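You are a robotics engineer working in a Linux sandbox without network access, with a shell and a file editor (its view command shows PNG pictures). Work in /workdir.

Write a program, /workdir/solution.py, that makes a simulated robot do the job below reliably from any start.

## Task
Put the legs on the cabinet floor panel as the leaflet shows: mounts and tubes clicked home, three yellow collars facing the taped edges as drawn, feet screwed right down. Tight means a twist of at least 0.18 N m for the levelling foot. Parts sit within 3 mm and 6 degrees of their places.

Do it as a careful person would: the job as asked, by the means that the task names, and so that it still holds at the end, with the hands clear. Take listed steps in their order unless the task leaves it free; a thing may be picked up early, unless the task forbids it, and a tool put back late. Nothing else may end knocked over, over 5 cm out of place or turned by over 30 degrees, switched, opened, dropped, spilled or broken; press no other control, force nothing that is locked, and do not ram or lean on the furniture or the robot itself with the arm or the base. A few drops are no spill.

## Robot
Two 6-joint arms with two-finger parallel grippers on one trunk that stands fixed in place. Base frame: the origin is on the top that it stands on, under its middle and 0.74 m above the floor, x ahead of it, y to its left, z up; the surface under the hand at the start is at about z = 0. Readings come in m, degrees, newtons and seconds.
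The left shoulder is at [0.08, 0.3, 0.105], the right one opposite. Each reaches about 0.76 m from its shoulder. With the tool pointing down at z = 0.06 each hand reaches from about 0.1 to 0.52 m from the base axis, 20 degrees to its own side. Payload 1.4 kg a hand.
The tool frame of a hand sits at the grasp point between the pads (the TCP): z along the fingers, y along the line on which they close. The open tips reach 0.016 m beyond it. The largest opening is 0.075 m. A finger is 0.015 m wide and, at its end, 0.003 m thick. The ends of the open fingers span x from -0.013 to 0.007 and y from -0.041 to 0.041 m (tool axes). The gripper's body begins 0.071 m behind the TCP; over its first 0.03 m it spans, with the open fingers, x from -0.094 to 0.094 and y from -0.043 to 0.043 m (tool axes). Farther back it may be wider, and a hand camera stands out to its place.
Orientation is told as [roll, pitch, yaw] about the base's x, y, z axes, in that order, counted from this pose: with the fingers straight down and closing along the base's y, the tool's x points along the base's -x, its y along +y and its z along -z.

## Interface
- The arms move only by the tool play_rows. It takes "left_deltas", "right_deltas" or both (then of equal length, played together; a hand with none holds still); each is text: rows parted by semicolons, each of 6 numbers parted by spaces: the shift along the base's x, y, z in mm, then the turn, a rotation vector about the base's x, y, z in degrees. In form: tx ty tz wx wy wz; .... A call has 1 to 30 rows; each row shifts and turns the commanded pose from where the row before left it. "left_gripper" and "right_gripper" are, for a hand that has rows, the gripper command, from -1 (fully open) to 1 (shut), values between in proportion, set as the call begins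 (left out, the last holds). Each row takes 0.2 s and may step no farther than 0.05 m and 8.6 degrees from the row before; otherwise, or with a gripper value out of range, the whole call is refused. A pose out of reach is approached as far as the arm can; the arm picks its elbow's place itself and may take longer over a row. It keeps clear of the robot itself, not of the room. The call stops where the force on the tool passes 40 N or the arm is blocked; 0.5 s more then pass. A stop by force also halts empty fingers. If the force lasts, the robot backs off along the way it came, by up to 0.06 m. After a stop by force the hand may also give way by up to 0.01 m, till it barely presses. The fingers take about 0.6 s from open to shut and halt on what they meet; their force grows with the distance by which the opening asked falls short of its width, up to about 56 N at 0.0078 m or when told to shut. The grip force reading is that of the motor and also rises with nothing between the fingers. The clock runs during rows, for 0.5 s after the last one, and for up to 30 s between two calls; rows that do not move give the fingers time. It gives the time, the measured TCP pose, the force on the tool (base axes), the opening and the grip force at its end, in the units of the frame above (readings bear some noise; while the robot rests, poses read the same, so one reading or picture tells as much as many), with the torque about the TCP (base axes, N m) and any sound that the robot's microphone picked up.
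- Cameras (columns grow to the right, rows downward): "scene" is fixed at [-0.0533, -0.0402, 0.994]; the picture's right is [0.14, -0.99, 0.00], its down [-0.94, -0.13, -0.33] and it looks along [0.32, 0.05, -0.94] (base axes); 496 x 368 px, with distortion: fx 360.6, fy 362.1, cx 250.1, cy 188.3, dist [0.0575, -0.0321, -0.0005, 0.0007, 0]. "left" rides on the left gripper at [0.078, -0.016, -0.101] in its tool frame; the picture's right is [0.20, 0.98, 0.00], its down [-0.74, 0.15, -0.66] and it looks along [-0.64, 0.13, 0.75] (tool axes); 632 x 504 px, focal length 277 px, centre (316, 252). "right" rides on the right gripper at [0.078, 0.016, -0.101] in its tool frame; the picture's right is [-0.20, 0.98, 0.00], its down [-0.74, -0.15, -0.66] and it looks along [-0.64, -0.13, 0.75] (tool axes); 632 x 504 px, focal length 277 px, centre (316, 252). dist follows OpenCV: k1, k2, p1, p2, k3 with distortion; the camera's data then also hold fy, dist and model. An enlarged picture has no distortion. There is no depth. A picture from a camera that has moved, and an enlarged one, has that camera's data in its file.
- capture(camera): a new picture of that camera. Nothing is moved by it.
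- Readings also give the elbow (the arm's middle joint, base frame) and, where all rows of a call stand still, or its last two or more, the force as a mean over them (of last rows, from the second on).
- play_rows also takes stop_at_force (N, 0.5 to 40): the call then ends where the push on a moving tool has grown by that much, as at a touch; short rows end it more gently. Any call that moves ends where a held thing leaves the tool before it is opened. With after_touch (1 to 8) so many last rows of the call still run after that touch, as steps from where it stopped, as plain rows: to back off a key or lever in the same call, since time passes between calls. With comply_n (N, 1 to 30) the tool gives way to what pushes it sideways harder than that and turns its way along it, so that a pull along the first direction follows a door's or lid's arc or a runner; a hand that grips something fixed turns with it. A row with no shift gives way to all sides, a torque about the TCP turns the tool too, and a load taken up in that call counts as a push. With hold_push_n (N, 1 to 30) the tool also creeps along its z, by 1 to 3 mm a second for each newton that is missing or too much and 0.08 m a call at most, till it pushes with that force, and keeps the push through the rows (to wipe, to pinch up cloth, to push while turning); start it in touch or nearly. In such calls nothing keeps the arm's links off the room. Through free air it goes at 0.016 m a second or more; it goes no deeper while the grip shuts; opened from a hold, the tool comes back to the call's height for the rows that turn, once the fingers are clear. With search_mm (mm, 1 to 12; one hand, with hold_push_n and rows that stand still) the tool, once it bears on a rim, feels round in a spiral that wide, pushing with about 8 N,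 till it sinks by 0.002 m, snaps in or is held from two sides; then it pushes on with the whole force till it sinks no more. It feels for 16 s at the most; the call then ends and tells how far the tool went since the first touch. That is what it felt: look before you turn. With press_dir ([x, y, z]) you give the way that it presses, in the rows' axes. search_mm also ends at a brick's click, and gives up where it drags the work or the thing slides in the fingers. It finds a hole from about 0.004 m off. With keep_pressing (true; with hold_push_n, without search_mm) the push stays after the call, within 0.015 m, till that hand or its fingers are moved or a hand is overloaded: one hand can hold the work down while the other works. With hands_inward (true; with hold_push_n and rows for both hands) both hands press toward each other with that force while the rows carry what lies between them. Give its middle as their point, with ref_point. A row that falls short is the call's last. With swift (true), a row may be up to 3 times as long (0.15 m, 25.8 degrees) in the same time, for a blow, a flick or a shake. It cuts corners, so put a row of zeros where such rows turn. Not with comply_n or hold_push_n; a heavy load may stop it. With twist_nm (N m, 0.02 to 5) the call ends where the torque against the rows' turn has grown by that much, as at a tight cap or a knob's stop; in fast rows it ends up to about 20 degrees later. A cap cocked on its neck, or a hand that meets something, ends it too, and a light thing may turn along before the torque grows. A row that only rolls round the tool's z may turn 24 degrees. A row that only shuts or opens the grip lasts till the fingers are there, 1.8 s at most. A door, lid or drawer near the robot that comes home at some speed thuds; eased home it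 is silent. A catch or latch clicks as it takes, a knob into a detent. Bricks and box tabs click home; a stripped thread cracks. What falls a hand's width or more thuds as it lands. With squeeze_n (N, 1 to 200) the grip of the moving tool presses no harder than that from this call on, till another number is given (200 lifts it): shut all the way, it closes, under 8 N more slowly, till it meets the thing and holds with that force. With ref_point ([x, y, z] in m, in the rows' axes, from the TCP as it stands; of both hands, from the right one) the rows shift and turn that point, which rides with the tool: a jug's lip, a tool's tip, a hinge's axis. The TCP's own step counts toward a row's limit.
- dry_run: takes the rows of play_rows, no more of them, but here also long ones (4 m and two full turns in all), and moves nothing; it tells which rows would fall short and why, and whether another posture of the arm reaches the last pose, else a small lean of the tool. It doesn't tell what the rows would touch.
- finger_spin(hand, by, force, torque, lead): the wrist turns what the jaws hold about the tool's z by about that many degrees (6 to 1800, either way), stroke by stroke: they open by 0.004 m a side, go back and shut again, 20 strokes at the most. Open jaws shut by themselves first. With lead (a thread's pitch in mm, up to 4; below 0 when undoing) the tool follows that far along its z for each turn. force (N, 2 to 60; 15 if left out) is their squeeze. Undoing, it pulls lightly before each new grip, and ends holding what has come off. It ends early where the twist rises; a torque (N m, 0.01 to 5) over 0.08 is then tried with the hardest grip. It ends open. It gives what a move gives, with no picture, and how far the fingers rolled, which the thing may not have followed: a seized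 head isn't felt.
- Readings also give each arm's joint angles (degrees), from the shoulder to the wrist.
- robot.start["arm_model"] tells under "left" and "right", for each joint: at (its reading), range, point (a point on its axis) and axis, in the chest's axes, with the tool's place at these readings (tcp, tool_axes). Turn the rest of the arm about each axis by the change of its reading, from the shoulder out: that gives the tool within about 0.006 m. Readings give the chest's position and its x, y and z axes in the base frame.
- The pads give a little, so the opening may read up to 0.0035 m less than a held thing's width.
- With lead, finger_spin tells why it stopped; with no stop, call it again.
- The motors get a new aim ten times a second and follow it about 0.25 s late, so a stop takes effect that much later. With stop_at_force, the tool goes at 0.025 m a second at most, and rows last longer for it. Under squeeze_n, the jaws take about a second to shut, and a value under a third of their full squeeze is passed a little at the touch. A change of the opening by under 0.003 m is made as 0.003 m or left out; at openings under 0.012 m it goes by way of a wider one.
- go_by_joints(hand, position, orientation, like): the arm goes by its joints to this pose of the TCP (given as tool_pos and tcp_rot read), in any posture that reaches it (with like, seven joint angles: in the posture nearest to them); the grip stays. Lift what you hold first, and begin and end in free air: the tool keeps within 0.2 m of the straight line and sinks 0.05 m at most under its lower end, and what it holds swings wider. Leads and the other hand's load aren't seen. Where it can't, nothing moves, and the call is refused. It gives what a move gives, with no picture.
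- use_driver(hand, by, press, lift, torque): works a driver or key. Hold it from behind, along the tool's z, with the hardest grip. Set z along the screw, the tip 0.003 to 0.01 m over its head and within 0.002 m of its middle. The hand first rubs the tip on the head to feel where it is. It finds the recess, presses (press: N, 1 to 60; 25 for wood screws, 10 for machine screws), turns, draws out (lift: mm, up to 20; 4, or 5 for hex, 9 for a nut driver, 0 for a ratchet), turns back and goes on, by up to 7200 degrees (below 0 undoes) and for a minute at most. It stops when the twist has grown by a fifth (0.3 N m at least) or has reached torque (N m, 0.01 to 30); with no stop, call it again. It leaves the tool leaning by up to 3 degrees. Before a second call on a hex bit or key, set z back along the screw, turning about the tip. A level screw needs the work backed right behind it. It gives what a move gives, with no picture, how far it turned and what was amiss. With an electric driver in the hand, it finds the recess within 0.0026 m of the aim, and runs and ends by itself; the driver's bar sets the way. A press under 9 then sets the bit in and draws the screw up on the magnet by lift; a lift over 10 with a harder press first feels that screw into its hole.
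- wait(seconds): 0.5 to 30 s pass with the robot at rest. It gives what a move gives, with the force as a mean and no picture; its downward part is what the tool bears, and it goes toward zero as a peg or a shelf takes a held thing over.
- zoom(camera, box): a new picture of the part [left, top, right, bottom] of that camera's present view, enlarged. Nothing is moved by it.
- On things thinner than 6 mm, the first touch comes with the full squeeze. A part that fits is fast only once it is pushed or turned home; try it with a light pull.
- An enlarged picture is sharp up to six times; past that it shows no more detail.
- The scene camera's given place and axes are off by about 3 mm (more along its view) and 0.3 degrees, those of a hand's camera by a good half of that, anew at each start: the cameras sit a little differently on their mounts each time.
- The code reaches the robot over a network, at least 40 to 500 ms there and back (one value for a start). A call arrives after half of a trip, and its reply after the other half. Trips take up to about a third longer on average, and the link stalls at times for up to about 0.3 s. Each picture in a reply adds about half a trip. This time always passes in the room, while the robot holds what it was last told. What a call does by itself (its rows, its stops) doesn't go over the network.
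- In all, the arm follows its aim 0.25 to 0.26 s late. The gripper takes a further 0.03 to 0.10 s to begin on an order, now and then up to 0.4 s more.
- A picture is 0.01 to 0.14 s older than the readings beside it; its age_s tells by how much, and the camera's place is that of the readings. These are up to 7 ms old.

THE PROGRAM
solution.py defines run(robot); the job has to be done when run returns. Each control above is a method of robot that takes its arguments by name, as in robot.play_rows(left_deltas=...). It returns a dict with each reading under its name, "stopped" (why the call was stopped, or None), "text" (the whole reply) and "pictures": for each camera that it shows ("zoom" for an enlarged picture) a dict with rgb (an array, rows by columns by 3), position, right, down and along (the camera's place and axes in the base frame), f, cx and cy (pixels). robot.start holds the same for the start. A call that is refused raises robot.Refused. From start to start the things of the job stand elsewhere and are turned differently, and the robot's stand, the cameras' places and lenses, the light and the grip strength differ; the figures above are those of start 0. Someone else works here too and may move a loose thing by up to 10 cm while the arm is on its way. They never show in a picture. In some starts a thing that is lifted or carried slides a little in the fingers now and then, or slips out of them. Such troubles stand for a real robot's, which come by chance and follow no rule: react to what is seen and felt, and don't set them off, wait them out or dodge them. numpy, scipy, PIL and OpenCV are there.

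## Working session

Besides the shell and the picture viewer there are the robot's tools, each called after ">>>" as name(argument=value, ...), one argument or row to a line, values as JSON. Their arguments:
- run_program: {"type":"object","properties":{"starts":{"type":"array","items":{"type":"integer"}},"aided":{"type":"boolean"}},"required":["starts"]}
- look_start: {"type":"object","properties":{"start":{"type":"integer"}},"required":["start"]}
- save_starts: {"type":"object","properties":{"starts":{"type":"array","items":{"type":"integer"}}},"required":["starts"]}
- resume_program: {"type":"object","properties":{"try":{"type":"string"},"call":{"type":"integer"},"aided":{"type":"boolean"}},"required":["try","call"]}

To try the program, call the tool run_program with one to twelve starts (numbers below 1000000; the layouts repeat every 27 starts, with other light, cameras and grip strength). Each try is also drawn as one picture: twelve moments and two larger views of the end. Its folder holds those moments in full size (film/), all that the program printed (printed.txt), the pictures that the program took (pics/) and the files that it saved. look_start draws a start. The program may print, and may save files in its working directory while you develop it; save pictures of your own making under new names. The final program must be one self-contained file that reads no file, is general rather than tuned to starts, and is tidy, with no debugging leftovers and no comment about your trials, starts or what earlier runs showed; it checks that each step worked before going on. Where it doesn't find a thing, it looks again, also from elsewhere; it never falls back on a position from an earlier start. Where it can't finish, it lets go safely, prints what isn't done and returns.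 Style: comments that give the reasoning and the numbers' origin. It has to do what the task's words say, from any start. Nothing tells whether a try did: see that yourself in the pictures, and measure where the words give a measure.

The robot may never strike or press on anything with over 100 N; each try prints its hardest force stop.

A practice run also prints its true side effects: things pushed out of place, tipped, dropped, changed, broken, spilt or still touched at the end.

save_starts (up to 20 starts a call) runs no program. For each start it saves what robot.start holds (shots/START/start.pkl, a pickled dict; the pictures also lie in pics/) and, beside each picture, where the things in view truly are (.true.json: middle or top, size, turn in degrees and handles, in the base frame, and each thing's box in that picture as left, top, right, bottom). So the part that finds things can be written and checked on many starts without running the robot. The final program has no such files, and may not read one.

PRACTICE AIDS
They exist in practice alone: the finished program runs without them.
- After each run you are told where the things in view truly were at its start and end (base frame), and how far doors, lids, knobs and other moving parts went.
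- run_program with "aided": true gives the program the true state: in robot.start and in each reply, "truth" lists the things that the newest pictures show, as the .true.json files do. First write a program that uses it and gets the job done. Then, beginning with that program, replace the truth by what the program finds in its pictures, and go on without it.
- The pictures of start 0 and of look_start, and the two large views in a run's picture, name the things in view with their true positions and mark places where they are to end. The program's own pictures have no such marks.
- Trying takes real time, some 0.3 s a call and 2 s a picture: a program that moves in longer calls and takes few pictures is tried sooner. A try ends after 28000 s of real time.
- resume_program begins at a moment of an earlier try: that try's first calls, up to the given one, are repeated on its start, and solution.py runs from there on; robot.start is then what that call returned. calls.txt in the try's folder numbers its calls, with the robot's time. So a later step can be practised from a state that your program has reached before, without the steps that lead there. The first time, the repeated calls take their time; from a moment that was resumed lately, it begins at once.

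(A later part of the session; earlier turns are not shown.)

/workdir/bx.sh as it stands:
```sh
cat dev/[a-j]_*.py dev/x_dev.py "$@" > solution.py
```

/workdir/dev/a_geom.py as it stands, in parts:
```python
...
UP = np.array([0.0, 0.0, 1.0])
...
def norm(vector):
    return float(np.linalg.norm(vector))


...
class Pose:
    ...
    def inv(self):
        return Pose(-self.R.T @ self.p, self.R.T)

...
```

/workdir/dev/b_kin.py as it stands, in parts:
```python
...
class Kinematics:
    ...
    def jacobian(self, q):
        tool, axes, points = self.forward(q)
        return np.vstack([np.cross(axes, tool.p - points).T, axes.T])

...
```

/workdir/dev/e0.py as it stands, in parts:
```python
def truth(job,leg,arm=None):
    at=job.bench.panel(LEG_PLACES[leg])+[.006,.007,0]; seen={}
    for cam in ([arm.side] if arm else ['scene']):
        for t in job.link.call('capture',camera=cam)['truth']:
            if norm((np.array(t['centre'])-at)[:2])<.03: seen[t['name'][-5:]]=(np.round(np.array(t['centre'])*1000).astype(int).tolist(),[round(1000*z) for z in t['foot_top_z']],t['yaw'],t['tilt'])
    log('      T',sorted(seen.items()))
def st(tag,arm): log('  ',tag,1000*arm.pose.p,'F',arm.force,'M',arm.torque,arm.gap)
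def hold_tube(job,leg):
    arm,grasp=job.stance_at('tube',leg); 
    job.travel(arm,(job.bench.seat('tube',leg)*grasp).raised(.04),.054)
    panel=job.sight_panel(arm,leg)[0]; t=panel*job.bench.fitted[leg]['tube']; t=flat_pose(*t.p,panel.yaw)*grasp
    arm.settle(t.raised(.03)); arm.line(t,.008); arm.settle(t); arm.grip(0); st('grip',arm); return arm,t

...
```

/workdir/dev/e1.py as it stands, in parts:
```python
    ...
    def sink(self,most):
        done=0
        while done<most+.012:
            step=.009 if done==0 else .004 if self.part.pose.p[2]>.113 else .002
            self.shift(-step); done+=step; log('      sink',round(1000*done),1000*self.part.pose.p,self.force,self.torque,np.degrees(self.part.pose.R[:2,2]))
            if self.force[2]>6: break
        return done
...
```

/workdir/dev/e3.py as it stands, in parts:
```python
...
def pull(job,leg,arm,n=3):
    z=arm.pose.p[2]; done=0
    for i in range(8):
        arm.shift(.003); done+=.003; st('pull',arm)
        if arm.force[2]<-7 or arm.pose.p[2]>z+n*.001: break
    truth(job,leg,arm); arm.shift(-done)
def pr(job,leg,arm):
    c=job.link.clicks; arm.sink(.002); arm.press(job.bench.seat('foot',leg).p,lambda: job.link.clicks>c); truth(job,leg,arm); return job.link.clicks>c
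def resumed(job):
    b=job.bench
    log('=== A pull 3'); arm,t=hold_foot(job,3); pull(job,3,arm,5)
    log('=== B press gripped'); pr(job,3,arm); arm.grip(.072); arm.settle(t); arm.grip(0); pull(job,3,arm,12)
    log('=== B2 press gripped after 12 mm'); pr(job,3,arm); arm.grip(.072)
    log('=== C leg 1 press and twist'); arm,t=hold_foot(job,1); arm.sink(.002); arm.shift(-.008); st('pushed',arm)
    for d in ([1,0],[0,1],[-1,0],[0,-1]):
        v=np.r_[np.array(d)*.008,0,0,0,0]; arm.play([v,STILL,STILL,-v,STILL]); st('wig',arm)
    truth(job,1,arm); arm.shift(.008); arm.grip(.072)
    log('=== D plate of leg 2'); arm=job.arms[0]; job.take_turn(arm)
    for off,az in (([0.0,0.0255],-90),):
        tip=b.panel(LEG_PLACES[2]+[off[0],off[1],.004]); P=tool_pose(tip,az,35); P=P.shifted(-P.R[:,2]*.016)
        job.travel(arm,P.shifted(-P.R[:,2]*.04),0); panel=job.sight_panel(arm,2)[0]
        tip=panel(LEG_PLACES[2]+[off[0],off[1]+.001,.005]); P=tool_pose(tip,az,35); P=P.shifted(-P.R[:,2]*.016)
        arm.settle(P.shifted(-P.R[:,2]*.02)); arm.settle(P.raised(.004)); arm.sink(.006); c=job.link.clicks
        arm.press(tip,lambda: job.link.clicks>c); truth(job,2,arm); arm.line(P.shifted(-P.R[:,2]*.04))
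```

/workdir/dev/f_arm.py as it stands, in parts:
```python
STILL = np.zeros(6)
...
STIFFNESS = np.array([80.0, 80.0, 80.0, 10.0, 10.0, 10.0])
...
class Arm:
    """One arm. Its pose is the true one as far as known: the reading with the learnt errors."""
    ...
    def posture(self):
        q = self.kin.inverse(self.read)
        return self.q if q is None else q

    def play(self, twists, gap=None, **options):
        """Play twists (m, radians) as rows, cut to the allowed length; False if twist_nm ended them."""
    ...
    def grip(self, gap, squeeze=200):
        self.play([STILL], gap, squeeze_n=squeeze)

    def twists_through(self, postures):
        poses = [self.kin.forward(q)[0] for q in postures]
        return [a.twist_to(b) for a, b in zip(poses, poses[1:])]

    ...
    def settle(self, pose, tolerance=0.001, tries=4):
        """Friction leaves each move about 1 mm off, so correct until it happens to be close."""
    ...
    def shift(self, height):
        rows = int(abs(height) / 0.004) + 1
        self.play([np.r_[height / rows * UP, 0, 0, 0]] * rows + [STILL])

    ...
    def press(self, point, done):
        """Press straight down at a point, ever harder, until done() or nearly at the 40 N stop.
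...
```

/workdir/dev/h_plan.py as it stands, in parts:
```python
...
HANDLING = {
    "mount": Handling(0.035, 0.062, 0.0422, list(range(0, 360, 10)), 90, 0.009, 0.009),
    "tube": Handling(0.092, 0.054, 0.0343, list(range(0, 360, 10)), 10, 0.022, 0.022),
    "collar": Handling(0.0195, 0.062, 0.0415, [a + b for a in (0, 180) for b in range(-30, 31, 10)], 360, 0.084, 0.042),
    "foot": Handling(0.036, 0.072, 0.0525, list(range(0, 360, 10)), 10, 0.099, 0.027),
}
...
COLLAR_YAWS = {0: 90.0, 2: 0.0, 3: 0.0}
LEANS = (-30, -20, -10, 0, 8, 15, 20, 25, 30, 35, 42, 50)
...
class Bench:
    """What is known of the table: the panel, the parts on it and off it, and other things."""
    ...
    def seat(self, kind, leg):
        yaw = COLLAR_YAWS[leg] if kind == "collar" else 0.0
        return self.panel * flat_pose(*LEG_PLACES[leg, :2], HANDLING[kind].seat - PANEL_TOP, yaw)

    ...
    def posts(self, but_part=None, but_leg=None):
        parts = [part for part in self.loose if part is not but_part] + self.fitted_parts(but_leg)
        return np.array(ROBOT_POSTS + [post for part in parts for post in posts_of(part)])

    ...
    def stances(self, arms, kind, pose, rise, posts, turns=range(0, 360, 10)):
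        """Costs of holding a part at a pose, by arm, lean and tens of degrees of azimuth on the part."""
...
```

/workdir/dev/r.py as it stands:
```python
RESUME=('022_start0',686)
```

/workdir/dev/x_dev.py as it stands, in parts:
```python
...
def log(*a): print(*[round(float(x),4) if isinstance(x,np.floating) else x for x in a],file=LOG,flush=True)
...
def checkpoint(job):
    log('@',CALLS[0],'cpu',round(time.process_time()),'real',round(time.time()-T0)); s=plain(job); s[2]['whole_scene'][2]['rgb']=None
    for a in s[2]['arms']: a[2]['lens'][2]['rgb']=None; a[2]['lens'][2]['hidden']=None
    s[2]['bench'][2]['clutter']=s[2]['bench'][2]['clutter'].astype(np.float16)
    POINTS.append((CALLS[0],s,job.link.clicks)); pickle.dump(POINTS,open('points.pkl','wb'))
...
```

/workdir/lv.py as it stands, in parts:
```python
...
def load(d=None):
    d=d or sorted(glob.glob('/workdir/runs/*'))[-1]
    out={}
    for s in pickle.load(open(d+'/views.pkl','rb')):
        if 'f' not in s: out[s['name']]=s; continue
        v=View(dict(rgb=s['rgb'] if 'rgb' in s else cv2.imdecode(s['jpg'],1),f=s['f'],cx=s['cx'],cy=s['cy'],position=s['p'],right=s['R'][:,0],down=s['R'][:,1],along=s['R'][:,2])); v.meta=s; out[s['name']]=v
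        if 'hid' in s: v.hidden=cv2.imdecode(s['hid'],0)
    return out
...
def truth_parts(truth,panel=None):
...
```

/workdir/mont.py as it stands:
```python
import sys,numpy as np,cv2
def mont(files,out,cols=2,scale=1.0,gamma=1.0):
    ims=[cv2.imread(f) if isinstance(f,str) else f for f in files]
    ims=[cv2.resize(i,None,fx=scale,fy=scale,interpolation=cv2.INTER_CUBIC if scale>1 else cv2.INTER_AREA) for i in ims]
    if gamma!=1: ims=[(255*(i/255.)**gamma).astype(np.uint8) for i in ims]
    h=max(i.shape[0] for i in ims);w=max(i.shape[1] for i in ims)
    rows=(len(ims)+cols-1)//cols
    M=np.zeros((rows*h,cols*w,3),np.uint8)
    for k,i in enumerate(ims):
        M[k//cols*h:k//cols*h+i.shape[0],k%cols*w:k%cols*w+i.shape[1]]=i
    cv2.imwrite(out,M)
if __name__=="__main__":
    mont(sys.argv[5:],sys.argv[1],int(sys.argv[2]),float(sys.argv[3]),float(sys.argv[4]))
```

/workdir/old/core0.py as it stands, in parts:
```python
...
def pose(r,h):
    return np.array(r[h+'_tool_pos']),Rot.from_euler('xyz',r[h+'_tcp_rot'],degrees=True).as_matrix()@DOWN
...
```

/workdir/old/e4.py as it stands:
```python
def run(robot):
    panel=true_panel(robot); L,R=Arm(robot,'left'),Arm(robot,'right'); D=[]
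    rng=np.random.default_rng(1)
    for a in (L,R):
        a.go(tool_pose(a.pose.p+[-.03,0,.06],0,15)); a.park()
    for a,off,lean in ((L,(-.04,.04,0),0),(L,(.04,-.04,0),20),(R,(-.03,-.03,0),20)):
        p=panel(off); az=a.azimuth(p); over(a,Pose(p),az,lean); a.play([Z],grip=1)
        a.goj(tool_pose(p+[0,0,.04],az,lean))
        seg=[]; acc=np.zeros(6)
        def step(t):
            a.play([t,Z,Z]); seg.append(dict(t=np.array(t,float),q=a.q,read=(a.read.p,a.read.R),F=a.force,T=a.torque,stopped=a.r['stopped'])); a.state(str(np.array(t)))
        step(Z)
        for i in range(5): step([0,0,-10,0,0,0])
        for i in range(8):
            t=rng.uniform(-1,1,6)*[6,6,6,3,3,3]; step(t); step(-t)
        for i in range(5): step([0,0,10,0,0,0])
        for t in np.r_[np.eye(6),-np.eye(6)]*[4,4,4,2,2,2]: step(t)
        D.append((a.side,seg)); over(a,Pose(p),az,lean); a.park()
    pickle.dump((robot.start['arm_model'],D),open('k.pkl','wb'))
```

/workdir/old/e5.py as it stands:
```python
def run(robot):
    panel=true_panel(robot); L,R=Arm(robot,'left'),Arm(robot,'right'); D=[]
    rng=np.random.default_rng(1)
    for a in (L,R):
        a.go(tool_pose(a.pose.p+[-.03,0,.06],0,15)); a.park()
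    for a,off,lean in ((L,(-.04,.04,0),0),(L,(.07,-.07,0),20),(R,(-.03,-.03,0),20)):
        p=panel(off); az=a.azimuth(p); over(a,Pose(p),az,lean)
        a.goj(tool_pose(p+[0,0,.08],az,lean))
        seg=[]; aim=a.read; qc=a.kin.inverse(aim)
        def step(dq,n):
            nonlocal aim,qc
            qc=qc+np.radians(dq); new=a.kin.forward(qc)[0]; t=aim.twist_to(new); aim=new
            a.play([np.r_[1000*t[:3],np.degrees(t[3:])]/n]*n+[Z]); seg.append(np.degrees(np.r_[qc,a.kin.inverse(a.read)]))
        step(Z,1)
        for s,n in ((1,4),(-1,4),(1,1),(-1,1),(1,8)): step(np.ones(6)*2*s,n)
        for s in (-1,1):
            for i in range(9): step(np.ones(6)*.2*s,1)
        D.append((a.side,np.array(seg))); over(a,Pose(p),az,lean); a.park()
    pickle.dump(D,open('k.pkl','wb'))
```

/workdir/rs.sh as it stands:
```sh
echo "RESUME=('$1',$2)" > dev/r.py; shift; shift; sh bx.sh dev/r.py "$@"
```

```bash
cd /workdir; cut -c1-230 runs/023_start0/log.txt
```

```text
=== A pull 3
   stance left 8 310 0.1
   panel 0.74 2.5 [ 1.28 -0.53 -0.05] -0.21
   grip [207.96 145.44 147.22] F [ 0.  -1.7  2.2] M [0.03 0.   0.02] 0.053
   pull [208.54 145.34 147.56] F [-1.4  0.4 -1.8] M [ 0.   -0.02  0.02] 0.053
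   pull [208.17 144.65 150.35] F [-1.   0.4 -1.9] M [-0.03 -0.02  0.  ] 0.053
   pull [208.34 144.63 152.65] F [-0.7  0.6 -2.3] M [-0.01  0.01  0.01] 0.053
      T [(' foot', ([215, 153, 135], [114, 156], -6.0, 0)), (' tube', ([215, 153, 79], [27, 132], -48.0, 0)), ('mount', ([215, 153, 32], [14, 50], 179.0, 0)), ('ollar', ([209, 153, 102], [89, 114], -90.0, 0))]
=== B press gripped
      press 8 [-0.2 -0.4 15.6] 147.2 6
      press 15 [-0.7  2.  21.9] 145.0 6
      press 20 [-1.6 -0.3 24.9] 143.4 6
      press 24 [ 0.4 -0.8 27.4] 142.5 6
      press 27 [-1.2  1.5 31.5] 142.2 6
      press 29 [-0.7  0.5 32.6] 142.1 6
      press 31 [-0.6 -0.6 34.8] 142.0 6
      press 32 [-1.   0.1 36.1] 142.0 6
      T [(' foot', ([215, 154, 130], [109, 150], -6.0, 0)), (' tube', ([215, 154, 74], [22, 126], -48.0, 0)), ('mount', ([214, 154, 27], [9, 44], 179.0, 0)), ('ollar', ([208, 153, 96], [84, 108], -90.0, 0))]
   pull [208.25 146.03 150.71] F [ 0.1  0.9 -0.5] M [0.   0.03 0.  ] 0.053
   pull [208.17 146.35 150.91] F [-0.5 -0.3 -2.2] M [-0.04 -0.02  0.06] 0.053
   pull [207.27 146.59 155.91] F [-1.2  1.8 -2.6] M [-0.07 -0.09  0.01] 0.053
   pull [206.57 146.67 158.61] F [ 0.4  1.4 -2.1] M [ 0.   -0.02 -0.03] 0.053
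   pull [206.66 146.55 161.61] F [-0.4  0.4 -2.4] M [-0.01 -0.01  0.02] 0.053
      T [(' foot', ([213, 155, 144], [124, 165], -6.0, 0)), (' tube', ([213, 155, 89], [37, 141], -48.0, 0)), ('mount', ([212, 155, 41], [24, 59], 180.0, 0)), ('ollar', ([207, 155, 111], [99, 123], -90.0, 0))]
=== B2 press gripped after 12 mm
      press 8 [ 1.1 -1.9 20.6] 155.0 6
      press 13 [ 0.3 -0.8 23.6] 152.4 6
      press 17 [-0.4 -0.8 26.2] 151.1 6
      press 21 [ 0.5 -0.4 29.9] 151.0 6
      press 23 [-1.2 -0.3 30.9] 150.6 6
      press 25 [-0.8 -1.3 33.6] 150.5 6
      press 27 [-1.7  0.1 35.7] 150.4 6
      T [(' foot', ([212, 156, 139], [118, 160], -6.0, 0)), (' tube', ([212, 155, 83], [31, 135], -48.0, 0)), ('mount', ([212, 155, 36], [18, 53], 180.0, 0)), ('ollar', ([206, 155, 105], [93, 117], -90.0, 0))]
=== C leg 1 press and twist
   stance left 15 330 0.2
   panel 0.9 1.48 [-0.14  1.32  0.38] 0.03
   grip [383.52 144.3  145.46] F [0.2 0.  0.1] M [-0.05  0.    0.01] 0.0524
   pushed [381.98 143.94 144.73] F [ 1.4  0.6 10.3] M [0.09 0.38 0.  ] 0.0524
   wig [381.91 144.06 144.72] F [-3.4  1.9  4. ] M [0.12 0.21 0.03] 0.0524
   wig [382.02 143.75 144.72] F [-1.1  1.   5. ] M [0.08 0.25 0.02] 0.0524
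   wig [382.41 143.86 145.36] F [-1.6  1.2  6.7] M [0.04 0.16 0.02] 0.0524
   wig [382.9  143.04 145.56] F [ 0.  -0.3  8.2] M [-0.02  0.19  0.01] 0.0524
      T [(' foot', ([389, 150, 131], [110, 152], -38.0, 1)), (' tube', ([390, 151, 75], [23, 128], -58.0, 1)), ('mount', ([390, 152, 28], [10, 46], -90.0, 1))]
=== D plate of leg 2
   ! 761 stopped : stopped in row 8 (left hand): the force on the tool passed its limit at 52 N (the readings are from after the stop); the commanded pose is now the measured one
Traceback (most recent call last):
  File "solution.py", line 1705, in run
    resumed(job)
    ~~~~~~~^^^^^
  File "solution.py", line 1756, in resumed
    job.travel(arm,P.shifted(-P.R[:,2]*.04),0); panel=job.sight_panel(arm,2)[0]
    ~~~~~~~~~~^^^^^^^^^^^^^^^^^^^^^^^^^^^^^^^^
  File "solution.py", line 1232, in travel
    arm.follow(fall)
    ~~~~~~~~~~^^^^^^
  File "solution.py", line 660, in follow
    self.play(self.twists_through([self.posture()] + postures) + [STILL], gap)
    ~~~~~~~~~^^^^^^^^^^^^^^^^^^^^^^^^^^^^^^^^^^^^^^^^^^^^^^^^^^^^^^^^^^^^^^^^^
  File "solution.py", line 647, in play
    raise Trouble(stopped)
<run_path>.Trouble: stopped in row 8 (left hand): the force on the tool passed its limit at 52 N (the readings are from after the stop); the commanded pose is now the measured one

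end 761 cpu 3 real 348
```

```bash
cd /workdir && python3 - <<'E'
s=open('dev/e3.py').read()
s=s[:s.index('def resumed')]
open('dev/e0.py','w').write(s)
open('dev/e4.py','w').write(s+'''
def popit(job,leg,arm,d):
    c=job.link.clicks
    for a in (.008,.011,.014,.017,.02):
        v=np.r_[np.array(d)*a,0,0,0]
        arm.play([v/2,v/2,STILL,STILL,STILL,-v/2,-v/2,-v/2,STILL,v/2,STILL,STILL]); st('wiggle %g'%a,arm)
        if job.link.clicks<c: break
    truth(job,leg,arm)
def resumed(job):
    b=job.bench
    for k in range(2):
        log('=== tube only'); arm,t=hold_tube(job,1); popit(job,1,arm,[0,1,0]); 
        if k: arm.shift(.006); truth(job,1,arm); arm.shift(-.006)
        arm.grip(.054); truth(job,1,arm)
        arm.settle(t); arm.grip(0); pr(job,1,arm); arm.grip(.054); arm.settle(t); arm.grip(0); pull(job,1,arm,4); arm.grip(.054)
    checkpoint(job)
''')
E
sh rs.sh 020_start0 448 dev/e4.py
```

```text
(no output)
```

>>> resume_program(
  try="020_start0",
  call=448,
  aided=true,
)

```text
start 0: the program ran to its end; ended at 756 s after 82 calls; force stops 0; side effects: none; picture: runs/024_start0/film.png
truly, at the start (base frame, m): cabinet floor panel middle [0.29, 0.059, 0.009], turned -91.0 degrees; plinth collar middle [0.395, 0.244, 0.012], turned -62.0 degrees; plinth collar middle [0.449, 0.342, 0.012], turned -95.0 degrees; plinth collar middle [0.487, 0.123, 0.012], turned -31.0 degrees; leg mount middle [0.197, 0.241, 0.018], turned -85.0 degrees; leg tube middle [0.374, -0.122, 0.052], turned -87.0 degrees; levelling foot middle [0.104, -0.063, 0.021], turned -75.0 degrees; leg mount middle [0.163, 0.356, 0.018], turned -104.0 degrees; leg tube middle [0.382, -0.211, 0.052], turned -77.0 degrees; levelling foot middle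 [0.182, -0.191, 0.021], turned -87.0 degrees; leg mount middle [0.292, 0.246, 0.018], turned -81.0 degrees; leg tube middle [0.502, -0.155, 0.052], turned -104.0 degrees; levelling foot middle [0.278, -0.144, 0.021], turned -61.0 degrees; leg mount middle [0.286, 0.344, 0.018], turned -104.0 degrees; leg tube middle [0.485, -0.247, 0.052], turned -69.0 degrees; levelling foot middle [0.297, -0.257, 0.021], turned -83.0 degrees
truly, at the end (base frame, m): cabinet floor panel middle [0.288, 0.059, 0.009], turned -91.0 degrees; plinth collar middle [0.194, -0.031, 0.096], turned -92.0 degrees; plinth collar middle [0.196, 0.152, 0.096], turned -90.0 degrees; plinth collar middle [0.376, -0.043, 0.096], turned -3.0 degrees; leg mount middle [0.378, 0.151, 0.028], turned -90.0 degrees; leg tube middle [0.378, 0.151, 0.075], turned -57.0 degrees; levelling foot middle [0.104, -0.063, 0.021], turned -75.0 degrees; leg mount middle [0.202, 0.152, 0.027], turned 179.0 degrees; leg tube middle [0.2, -0.032, 0.074], turned -29.0 degrees; levelling foot middle [0.182, -0.191, 0.021], turned -87.0 degrees; leg mount middle [0.2, -0.032, 0.027], turned 179.0 degrees; leg tube middle [0.202, 0.152, 0.074], turned -48.0 degrees; levelling foot middle [0.278, -0.144, 0.021], turned -61.0 degrees; leg mount middle [0.376, -0.033, 0.027], turned 90.0 degrees; leg tube middle [0.376, -0.033, 0.074], turned -35.0 degrees; levelling foot middle [0.297, -0.257, 0.021], turned -83.0 degrees
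```

```bash
cd /workdir; cut -c1-230 runs/024_start0/log.txt
```

```text
=== tube only
   stance left 8 330 0.1
   panel 0.84 1.24 [-1.11  0.93 -0.44] 0.13
   grip [372.84 141.34 114.4 ] F [0.6 0.1 0.1] M [ 0.03  0.02 -0.02] 0.0347
   wiggle 0.008 [372.64 141.52 114.38] F [ 0.2 -0.5 -0.2] M [-0.07 -0.06 -0.04] 0.0347
   ! 463 heard : pop
   wiggle 0.011 [372.94 141.87 115.61] F [ 1.  -1.9  1.1] M [0.04 0.   0.01] 0.0347
      T [(' tube', ([379, 149, 76], [23, 128], -58.0, 0)), ('mount', ([379, 150, 28], [10, 46], -91.0, 0))]
      T [(' tube', ([379, 150, 75], [23, 127], -58.0, 0)), ('mount', ([379, 150, 28], [10, 45], -91.0, 0))]
      press 8 [ 1.2  0.  11.3] 112.6 7
      press 16 [ 0.   0.2 19.3] 111.7 7
   ! 474 heard : snap
      press 22 [-1.7  1.1 22.7] 110.0 8
      T [(' tube', ([379, 150, 74], [22, 126], -58.0, 0)), ('mount', ([379, 150, 27], [9, 44], -91.0, 0))]
   pull [373.   141.41 114.33] F [-0.7  0.7 -3.2] M [-0.1   0.04 -0.01] 0.0347
   pull [373.18 141.6  114.48] F [-2.8  1.5 -4.9] M [-0.19 -0.13 -0.07] 0.0347
   ! 484 heard : pop
   pull [373.85 141.26 120.21] F [ 0.5  0.2 -1.4] M [ 0.01 -0.08 -0.07] 0.0347
      T [(' tube', ([380, 150, 80], [28, 132], -58.0, 0)), ('mount', ([379, 150, 32], [15, 50], -90.0, 0))]
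=== tube only
   stance left 8 330 0.1
   panel 0.86 1.31 [-0.33  0.39  0.95] 0.11
   grip [373.08 141.51 115.51] F [ 0.8 -0.4  0.7] M [ 0.02 -0.03 -0.02] 0.0347
   wiggle 0.008 [373.12 141.6  116.61] F [-1.9  0.6 -0.2] M [-0.03  0.    0.  ] 0.0347
   wiggle 0.011 [373.32 141.6  117.09] F [ 1.6  0.  -0.6] M [0.03 0.03 0.  ] 0.0347
   wiggle 0.014 [373.04 141.99 115.93] F [ 2.  -0.6  0.1] M [ 0.04  0.02 -0.04] 0.0347
   wiggle 0.017 [373.26 142.39 115.93] F [ 0.8 -0.4  1.4] M [0.01 0.   0.  ] 0.0347
   wiggle 0.02 [373.56 142.15 116.13] F [ 0.5 -0.8 -0.1] M [ 0.05 -0.01 -0.02] 0.0347
      T [(' tube', ([379, 150, 76], [24, 128], -57.0, 0)), ('mount', ([379, 150, 28], [10, 46], -90.0, 0))]
      T [(' tube', ([379, 150, 80], [28, 132], -57.0, 0)), ('mount', ([379, 150, 32], [14, 50], -90.0, 0))]
      T [(' tube', ([379, 150, 75], [23, 127], -57.0, 0)), ('mount', ([379, 150, 28], [10, 45], -90.0, 0))]
      press 8 [ 1.6 -0.2 12.4] 113.2 7
      press 16 [-0.3 -0.5 18.3] 112.4 7
   ! 517 heard : snap
      press 22 [-0.7  0.  23.1] 110.8 8
      T [(' tube', ([379, 150, 74], [22, 126], -57.0, 0)), ('mount', ([379, 150, 27], [9, 44], -90.0, 0))]
   pull [372.62 141.56 117.19] F [-3.2  1.7 -4.2] M [-0.06 -0.08 -0.02] 0.0343
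   pull [372.78 141.67 117.14] F [-2.3  1.5 -4.7] M [-0.15 -0.17 -0.03] 0.0343
   ! 527 heard : pop
   pull [372.85 141.79 123.64] F [-0.2  0.5 -1.4] M [-0.02 -0.06 -0.05] 0.0343
      T [(' tube', ([379, 150, 81], [29, 133], -57.0, 0)), ('mount', ([379, 150, 34], [16, 51], -90.0, 0))]
@ 530 cpu 3 real 122
end 530 cpu 3 real 122
```

```bash
cd /workdir && python3 - <<'E'
s=open('dev/e4.py').read()
s=s[:s.index('def resumed')]
open('dev/e0.py','w').write(s)
open('dev/e5.py','w').write(s+'''
def load_to(arm,point,force):
    q=arm.posture(); per=arm.kin.jacobian(q).T@np.r_[-UP,np.cross(point-arm.pose.p,-UP)]/STIFFNESS
    tw=arm.twists_through([q+per*f for f in np.linspace(0,force,5)]); arm.play(tw+[STILL]); return tw
def side(job,arm,d,down):
    c=job.link.clicks; p0=arm.pose.p
    tw=load_to(arm,job.bench.seat('tube',1).p,down) if down else []
    st('loaded',arm); n=0
    while n<9 and job.link.clicks>=c and norm((arm.pose.p-p0)[:2])<.004:
        arm.play([np.r_[np.array(d)*.002,0,0,0],STILL]); n+=1; log('     ',2*n,1000*(arm.pose.p-p0),arm.force,arm.torque)
    arm.play([np.r_[-np.array(d)*.002*n,0,0,0],STILL]+[-t for t in tw[::-1]]+[STILL]); arm.grip(.054)
def resumed(job):
    b=job.bench; job.link.clicks=7
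    for d,down,full in (([0,1,0],0,1),([0,-1,0],0,0),([0,1,0],12,0),([0,-1,0],20,0),([-1,0,0],0,0),([0,1,0],0,0)):
        arm,t=hold_tube(job,1)
        if job.link.clicks<8:
            arm.sink(.002); arm.press(b.seat('tube',1).p,lambda: job.link.clicks>=8 and not full); arm.grip(.054); arm.settle(t); arm.grip(0)
        else: log('   still latched')
        log('=== side',d,down,full,job.link.clicks); side(job,arm,d,down)
''')
E
sh rs.sh 024_start0 530 dev/e5.py
```

```text
(no output)
```

>>> resume_program(
  try="024_start0",
  call=530,
  aided=true,
)

```text
start 0: the program ran to its end; ended at 917 s after 142 calls; force stops 0; side effects: none; picture: runs/025_start0/film.png
truly, at the start (base frame, m): cabinet floor panel middle [0.29, 0.059, 0.009], turned -91.0 degrees; plinth collar middle [0.395, 0.244, 0.012], turned -62.0 degrees; plinth collar middle [0.449, 0.342, 0.012], turned -95.0 degrees; plinth collar middle [0.487, 0.123, 0.012], turned -31.0 degrees; leg mount middle [0.197, 0.241, 0.018], turned -85.0 degrees; leg tube middle [0.374, -0.122, 0.052], turned -87.0 degrees; levelling foot middle [0.104, -0.063, 0.021], turned -75.0 degrees; leg mount middle [0.163, 0.356, 0.018], turned -104.0 degrees; leg tube middle [0.382, -0.211, 0.052], turned -77.0 degrees; levelling foot middle [0.182, -0.191, 0.021], turned -87.0 degrees; leg mount middle [0.292, 0.246, 0.018], turned -81.0 degrees; leg tube middle [0.502, -0.155, 0.052], turned -104.0 degrees; levelling foot middle [0.278, -0.144, 0.021], turned -61.0 degrees; leg mount middle [0.286, 0.344, 0.018], turned -104.0 degrees; leg tube middle [0.485, -0.247, 0.052], turned -69.0 degrees; levelling foot middle [0.297, -0.257, 0.021], turned -83.0 degrees
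truly, at the end (base frame, m): cabinet floor panel middle [0.289, 0.056, 0.009], turned -91.0 degrees; plinth collar middle [0.194, -0.033, 0.096], turned -93.0 degrees; plinth collar middle [0.197, 0.15, 0.096], turned -90.0 degrees; plinth collar middle [0.376, -0.046, 0.096], turned -3.0 degrees; leg mount middle [0.379, 0.147, 0.027], turned -90.0 degrees; leg tube middle [0.379, 0.147, 0.074], turned -57.0 degrees; levelling foot middle [0.104, -0.063, 0.021], turned -75.0 degrees; leg mount middle [0.203, 0.15, 0.027], turned 179.0 degrees; leg tube middle [0.2, -0.034, 0.074], turned -30.0 degrees; levelling foot middle [0.182, -0.191, 0.021], turned -87.0 degrees; leg mount middle [0.2, -0.034, 0.027], turned 179.0 degrees; leg tube middle [0.203, 0.15, 0.074], turned -49.0 degrees; levelling foot middle [0.278, -0.144, 0.021], turned -61.0 degrees; leg mount middle [0.376, -0.037, 0.027], turned 89.0 degrees; leg tube middle [0.376, -0.037, 0.074], turned -36.0 degrees; levelling foot middle [0.297, -0.257, 0.021], turned -83.0 degrees
```

```bash
cd /workdir; cut -c1-130 runs/025_start0/log.txt | grep -v "stance\|panel"
```

```text
   grip [372.68 142.16 115.02] F [ 0.   0.3 -0.4] M [-0.03 -0.02 -0.02] 0.0347
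      press 8 [ 0.4 -0.4 12.8] 113.8 7
      press 16 [ 0.   0.  19.1] 113.0 7
   ! 548 heard : snap
      press 22 [ 0.5  0.1 24.2] 109.7 8
      press 26 [ 0.1  0.4 26.3] 107.6 8
      press 30 [ 0.  0. 29.] 105.8 8
      press 32 [-1.6  1.  31.9] 105.3 8
      press 34 [ 0.1 -0.1 33.2] 105.3 8
      press 36 [-0.3  1.3 34.2] 105.3 8
      press 37 [ 0.4 -1.  36.7] 105.2 8
=== side [0, 1, 0] 0 1 8
   loaded [372.08 141.94 115.19] F [0.9 0.3 0.8] M [ 0.02  0.19 -0.06] 0.0343
      2 [0.1  0.39 0.1 ] [0.7 0.4 0. ] [-0.01  0.14  0.02]
      4 [ 0.12  0.91 -0.04] [ 2.9 -2.2  0. ] [0.13 0.19 0.01]
      6 [ 0.38  1.42 -0.13] [ 1.4 -2.2 -0.5] [0.29 0.18 0.02]
   ! 564 heard : pop
      8 [0.32 3.33 4.31] [ 0.3 -1.3  0.5] [-0.01  0.02  0.  ]
   grip [372.22 142.99 114.45] F [ 1.6 -0.4  0.4] M [0.   0.05 0.04] 0.0343
      press 8 [ 0.1 -0.8 11. ] 113.3 7
      press 16 [-1.4  0.2 16.9] 112.4 7
   ! 578 heard : snap
      press 23 [-2.5  0.5 22.8] 110.7 8
=== side [0, -1, 0] 0 0 8
   loaded [372.36 142.78 115.3 ] F [-1.5 -0.1  0. ] M [-0.06 -0.03  0.01] 0.0343
      2 [-0.1  -0.5  -0.01] [-2.   1.  -0.5] [-0.07 -0.02 -0.01]
      4 [-0.06 -1.02  0.03] [-2.3  1.8  0.6] [-0.25 -0.22 -0.1 ]
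      6 [-0.08 -1.2  -0.08] [-1.   2.6 -0.7] [-0.32 -0.09 -0.1 ]
      8 [-0.13 -1.7  -0.09] [-0.4  4.   0.2] [-0.55 -0.02 -0.15]
      10 [ 0.47 -2.23  0.01] [-2.   4.8  0.8] [-0.46 -0.03 -0.22]
      12 [ 0.57 -3.39  0.09] [-0.2  5.2 -0.4] [-0.55  0.05 -0.24]
      14 [ 1.16 -5.79  0.05] [ 1.1  4.8 -0.5] [-0.52  0.24 -0.21]
   grip [373.23 138.94 114.38] F [-0.3  0.6  0.8] M [-0.14 -0.11 -0.03] 0.0343
   still latched
=== side [0, 1, 0] 12 0 8
   loaded [372.43 138.12 113.37] F [ 4.  -0.6 10.3] M [-0.03  0.1  -0.04] 0.0343
      2 [-0.42  0.02 -0.76] [ 0.4  0.2 10.1] [ 0.01 -0.01 -0.01]
      4 [-0.51  0.02 -0.84] [ 1.3 -1.8 10.6] [ 0.05  0.1  -0.02]
      6 [-0.61  0.53 -1.37] [ 2.1 -2.8 11.6] [0.29 0.22 0.  ]
      8 [-0.52  0.73 -1.46] [ 1.5 -2.  10.2] [0.38 0.12 0.03]
      10 [-0.42  1.02 -1.36] [-0.3 -3.   9.8] [0.49 0.11 0.02]
      12 [-0.43  1.13 -1.26] [ 1.5 -5.1 11.9] [0.72 0.11 0.13]
      14 [-0.4   1.33 -1.36] [ 1.2 -5.8 12. ] [0.81 0.08 0.12]
      16 [-0.44  1.64 -1.36] [ 0.8 -6.1 10.9] [ 0.92 -0.01  0.16]
      18 [-0.43  2.13 -1.25] [-0.1 -8.2 10.7] [ 1.11 -0.14  0.17]
   grip [373.09 139.52 113.51] F [-0.2  0.   0.8] M [ 0.08 -0.03 -0.01] 0.0343
   still latched
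=== side [0, -1, 0] 20 0 8
   loaded [372.3  139.61 111.1 ] F [-1.8  1.1 16.2] M [ 0.05  0.04 -0.05] 0.0343
      2 [-0.52 -0.46 -2.43] [-1.1  0.6 14.8] [-0.07 -0.15 -0.07]
      4 [-0.66 -1.29 -2.24] [-2.2  1.1 15.3] [-0.22 -0.26 -0.09]
      6 [-0.65 -1.49 -2.24] [-1.9  1.7 14.9] [-0.29 -0.25 -0.1 ]
      8 [-0.71 -1.76 -2.24] [-2.1  3.2 15.6] [-0.47 -0.23 -0.15]
      10 [-0.91 -2.09 -2.35] [-2.3  4.1 14.5] [-0.53 -0.21 -0.19]
      12 [-0.92 -2.28 -2.35] [-1.8  4.3 15.7] [-0.65 -0.1  -0.14]
      14 [-0.92 -2.38 -2.35] [-1.1  5.6 15.4] [-0.64 -0.04 -0.14]
      16 [-0.9  -2.67 -2.25] [-0.7  6.3 16.1] [-0.85  0.   -0.13]
      18 [-0.91 -2.89 -2.26] [-0.7  6.6 14.7] [-0.95  0.11 -0.17]
   grip [373.24 138.27 114.19] F [ 1.1  0.1 -0.4] M [-0.13  0.05 -0.03] 0.0343
   still latched
=== side [-1, 0, 0] 0 0 8
   loaded [373.24 138.27 114.19] F [ 1.1  0.1 -0.4] M [-0.13  0.05 -0.03] 0.0343
      2 [-0.29 -0.21 -0.  ] [ 2.6 -0.2  0.6] [-0.08  0.23 -0.07]
      4 [-0.32  0.11  0.1 ] [ 3.8 -1.8  0.5] [-0.02  0.27 -0.05]
      6 [-0.66 -0.    0.08] [ 3.4 -0.9  1.4] [ 0.09  0.33 -0.03]
      8 [-1.01 -0.11  0.08] [ 3.9 -1.1  1.7] [ 0.04  0.34 -0.06]
   ! 655 heard : pop
      10 [-2.32 -0.    0.56] [ 2.3 -0.3  0.9] [ 0.01 -0.04 -0.04]
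   ! 657 heard : snap
   grip [372.94 139.14 113.71] F [-0.4  1.2  0. ] M [ 0.08 -0.04  0.  ] 0.0343
   still latched
=== side [0, 1, 0] 0 0 8
   loaded [372.94 139.14 113.71] F [-0.4  1.2  0. ] M [ 0.08 -0.04  0.  ] 0.0343
      2 [-0.08  0.19  0.1 ] [ 0.9 -1.8  1.1] [ 0.14  0.   -0.02]
   ! 670 heard : pop
      4 [ 0.21  1.42 -0.07] [ 0.7 -1.   1.1] [0.08 0.01 0.04]
   ! 672 heard : snap
end 672 cpu 6 real 317
```

```bash
cd /workdir && cat > t4.py <<'E'
from lv import *
import json
for N in (0,3,7,12,16):
    st=pickle.load(open(f'shots/{N}/start.pkl','rb')); t=json.load(open(glob.glob(f'shots/{N}/pics/*scene*.true.json')[0])); t=t if isinstance(t,list) else t['things']
    panel,parts=truth_parts(t); b=Bench(panel)
    arms=[Arm(None,s,st) for s in ('left','right')]
    for leg in range(4):
        for k in HANDLING:
            if k!='collar' or leg in COLLAR_YAWS: b.fitted[leg][k]=panel.inv()*b.seat(k,leg)
    for leg in range(4):
        seat=b.seat('foot',leg); c=b.stances(arms,'foot',seat,0.018,b.posts(but_leg=leg)); out=[]
        for a in range(2):
            row=[]
            for S in (30,40,50,60,70,80,90):
                m=np.max([np.roll(c[a],t//10,axis=1) for t in range(-S,S+1,10)],axis=0)
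                l,k=np.unravel_index(m.argmin(),m.shape); row.append(f'{LEANS[l]}:{m.min():.1f}' if np.isfinite(m.min()) else '-')
            out.append(f'r={norm((seat.p-arms[a].kin.base)[:2]):.2f} '+' '.join(row))
        print(N,leg,' | '.join(out))
E
python3 t4.py
```

```text
0 0 r=0.46 25:0.7 25:0.8 30:1.2 35:2.2 - - - | r=0.41 15:0.4 20:0.6 20:0.7 25:1.1 35:1.9 - -
0 1 r=0.35 15:0.4 15:0.5 15:0.6 15:0.9 20:1.4 8:2.7 - | r=0.55 42:4.0 - - - - - -
0 2 r=0.36 15:0.4 15:0.5 15:0.6 15:0.9 25:1.5 - - | r=0.30 8:0.2 8:0.3 8:0.5 8:0.7 15:1.1 8:1.6 0:1.9
0 3 r=0.21 8:0.2 8:0.4 8:0.5 8:0.8 8:1.2 8:1.7 0:2.1 | r=0.47 25:0.7 30:1.0 30:1.3 35:3.1 - - -
3 0 r=0.52 35:1.2 - - - - - - | r=0.45 20:0.6 25:0.8 25:1.0 35:1.6 - - -
3 1 r=0.41 15:0.4 20:0.6 20:0.8 25:1.2 35:2.6 - - | r=0.57 - - - - - - -
3 2 r=0.41 15:0.4 20:0.6 20:0.8 25:1.1 35:2.2 - - | r=0.32 8:0.2 8:0.3 8:0.5 15:0.8 15:1.1 8:1.7 8:2.4
3 3 r=0.26 8:0.2 8:0.3 8:0.5 8:0.7 8:1.0 8:1.4 0:1.7 | r=0.47 25:0.7 25:0.9 30:1.2 35:2.2 - - -
7 0 r=0.40 15:0.3 15:0.5 20:0.7 25:1.1 30:1.9 - - | r=0.49 30:0.9 30:1.0 35:1.4 - - - -
7 1 r=0.32 8:0.2 8:0.3 8:0.5 15:0.8 15:1.0 15:1.7 8:2.4 | r=0.63 - - - - - - -
7 2 r=0.28 8:0.2 8:0.3 8:0.5 8:0.6 8:0.9 8:1.3 0:1.7 | r=0.39 15:0.4 15:0.5 20:0.8 20:1.1 30:2.1 - -
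7 3 r=0.15 8:0.4 15:0.5 15:0.8 15:1.3 8:2.1 0:2.9 - | r=0.56 - - - - - - -
12 0 r=0.42 20:0.5 20:0.6 20:0.9 25:1.4 35:2.9 - - | r=0.47 25:0.7 25:1.0 30:1.2 35:2.2 - - -
12 1 r=0.34 8:0.2 8:0.4 15:0.6 15:0.8 15:1.1 15:1.9 8:2.8 | r=0.62 - - - - - - -
12 2 r=0.29 8:0.2 8:0.3 8:0.5 8:0.7 15:1.0 8:1.5 0:1.8 | r=0.38 15:0.3 15:0.5 15:0.6 20:0.9 25:1.5 - -
12 3 r=0.17 8:0.2 8:0.4 15:0.6 15:0.9 15:1.4 8:2.1 0:2.7 | r=0.56 - - - - - - -
16 0 r=0.46 25:0.7 25:0.8 30:1.2 35:2.2 - - - | r=0.38 15:0.4 15:0.5 15:0.7 20:1.1 30:2.0 - -
16 1 r=0.35 15:0.4 15:0.5 15:0.6 15:0.9 20:1.4 15:2.7 - | r=0.53 35:1.1 - - - - - -
16 2 r=0.36 15:0.4 15:0.5 15:0.6 15:0.9 20:1.6 15:3.0 - | r=0.29 8:0.2 8:0.3 8:0.5 8:0.6 8:0.9 8:1.3 0:1.7
16 3 r=0.20 8:0.2 8:0.4 8:0.5 8:0.8 8:1.2 8:1.7 0:2.1 | r=0.46 25:0.7 25:0.8 30:1.2 35:1.7 - - -
```

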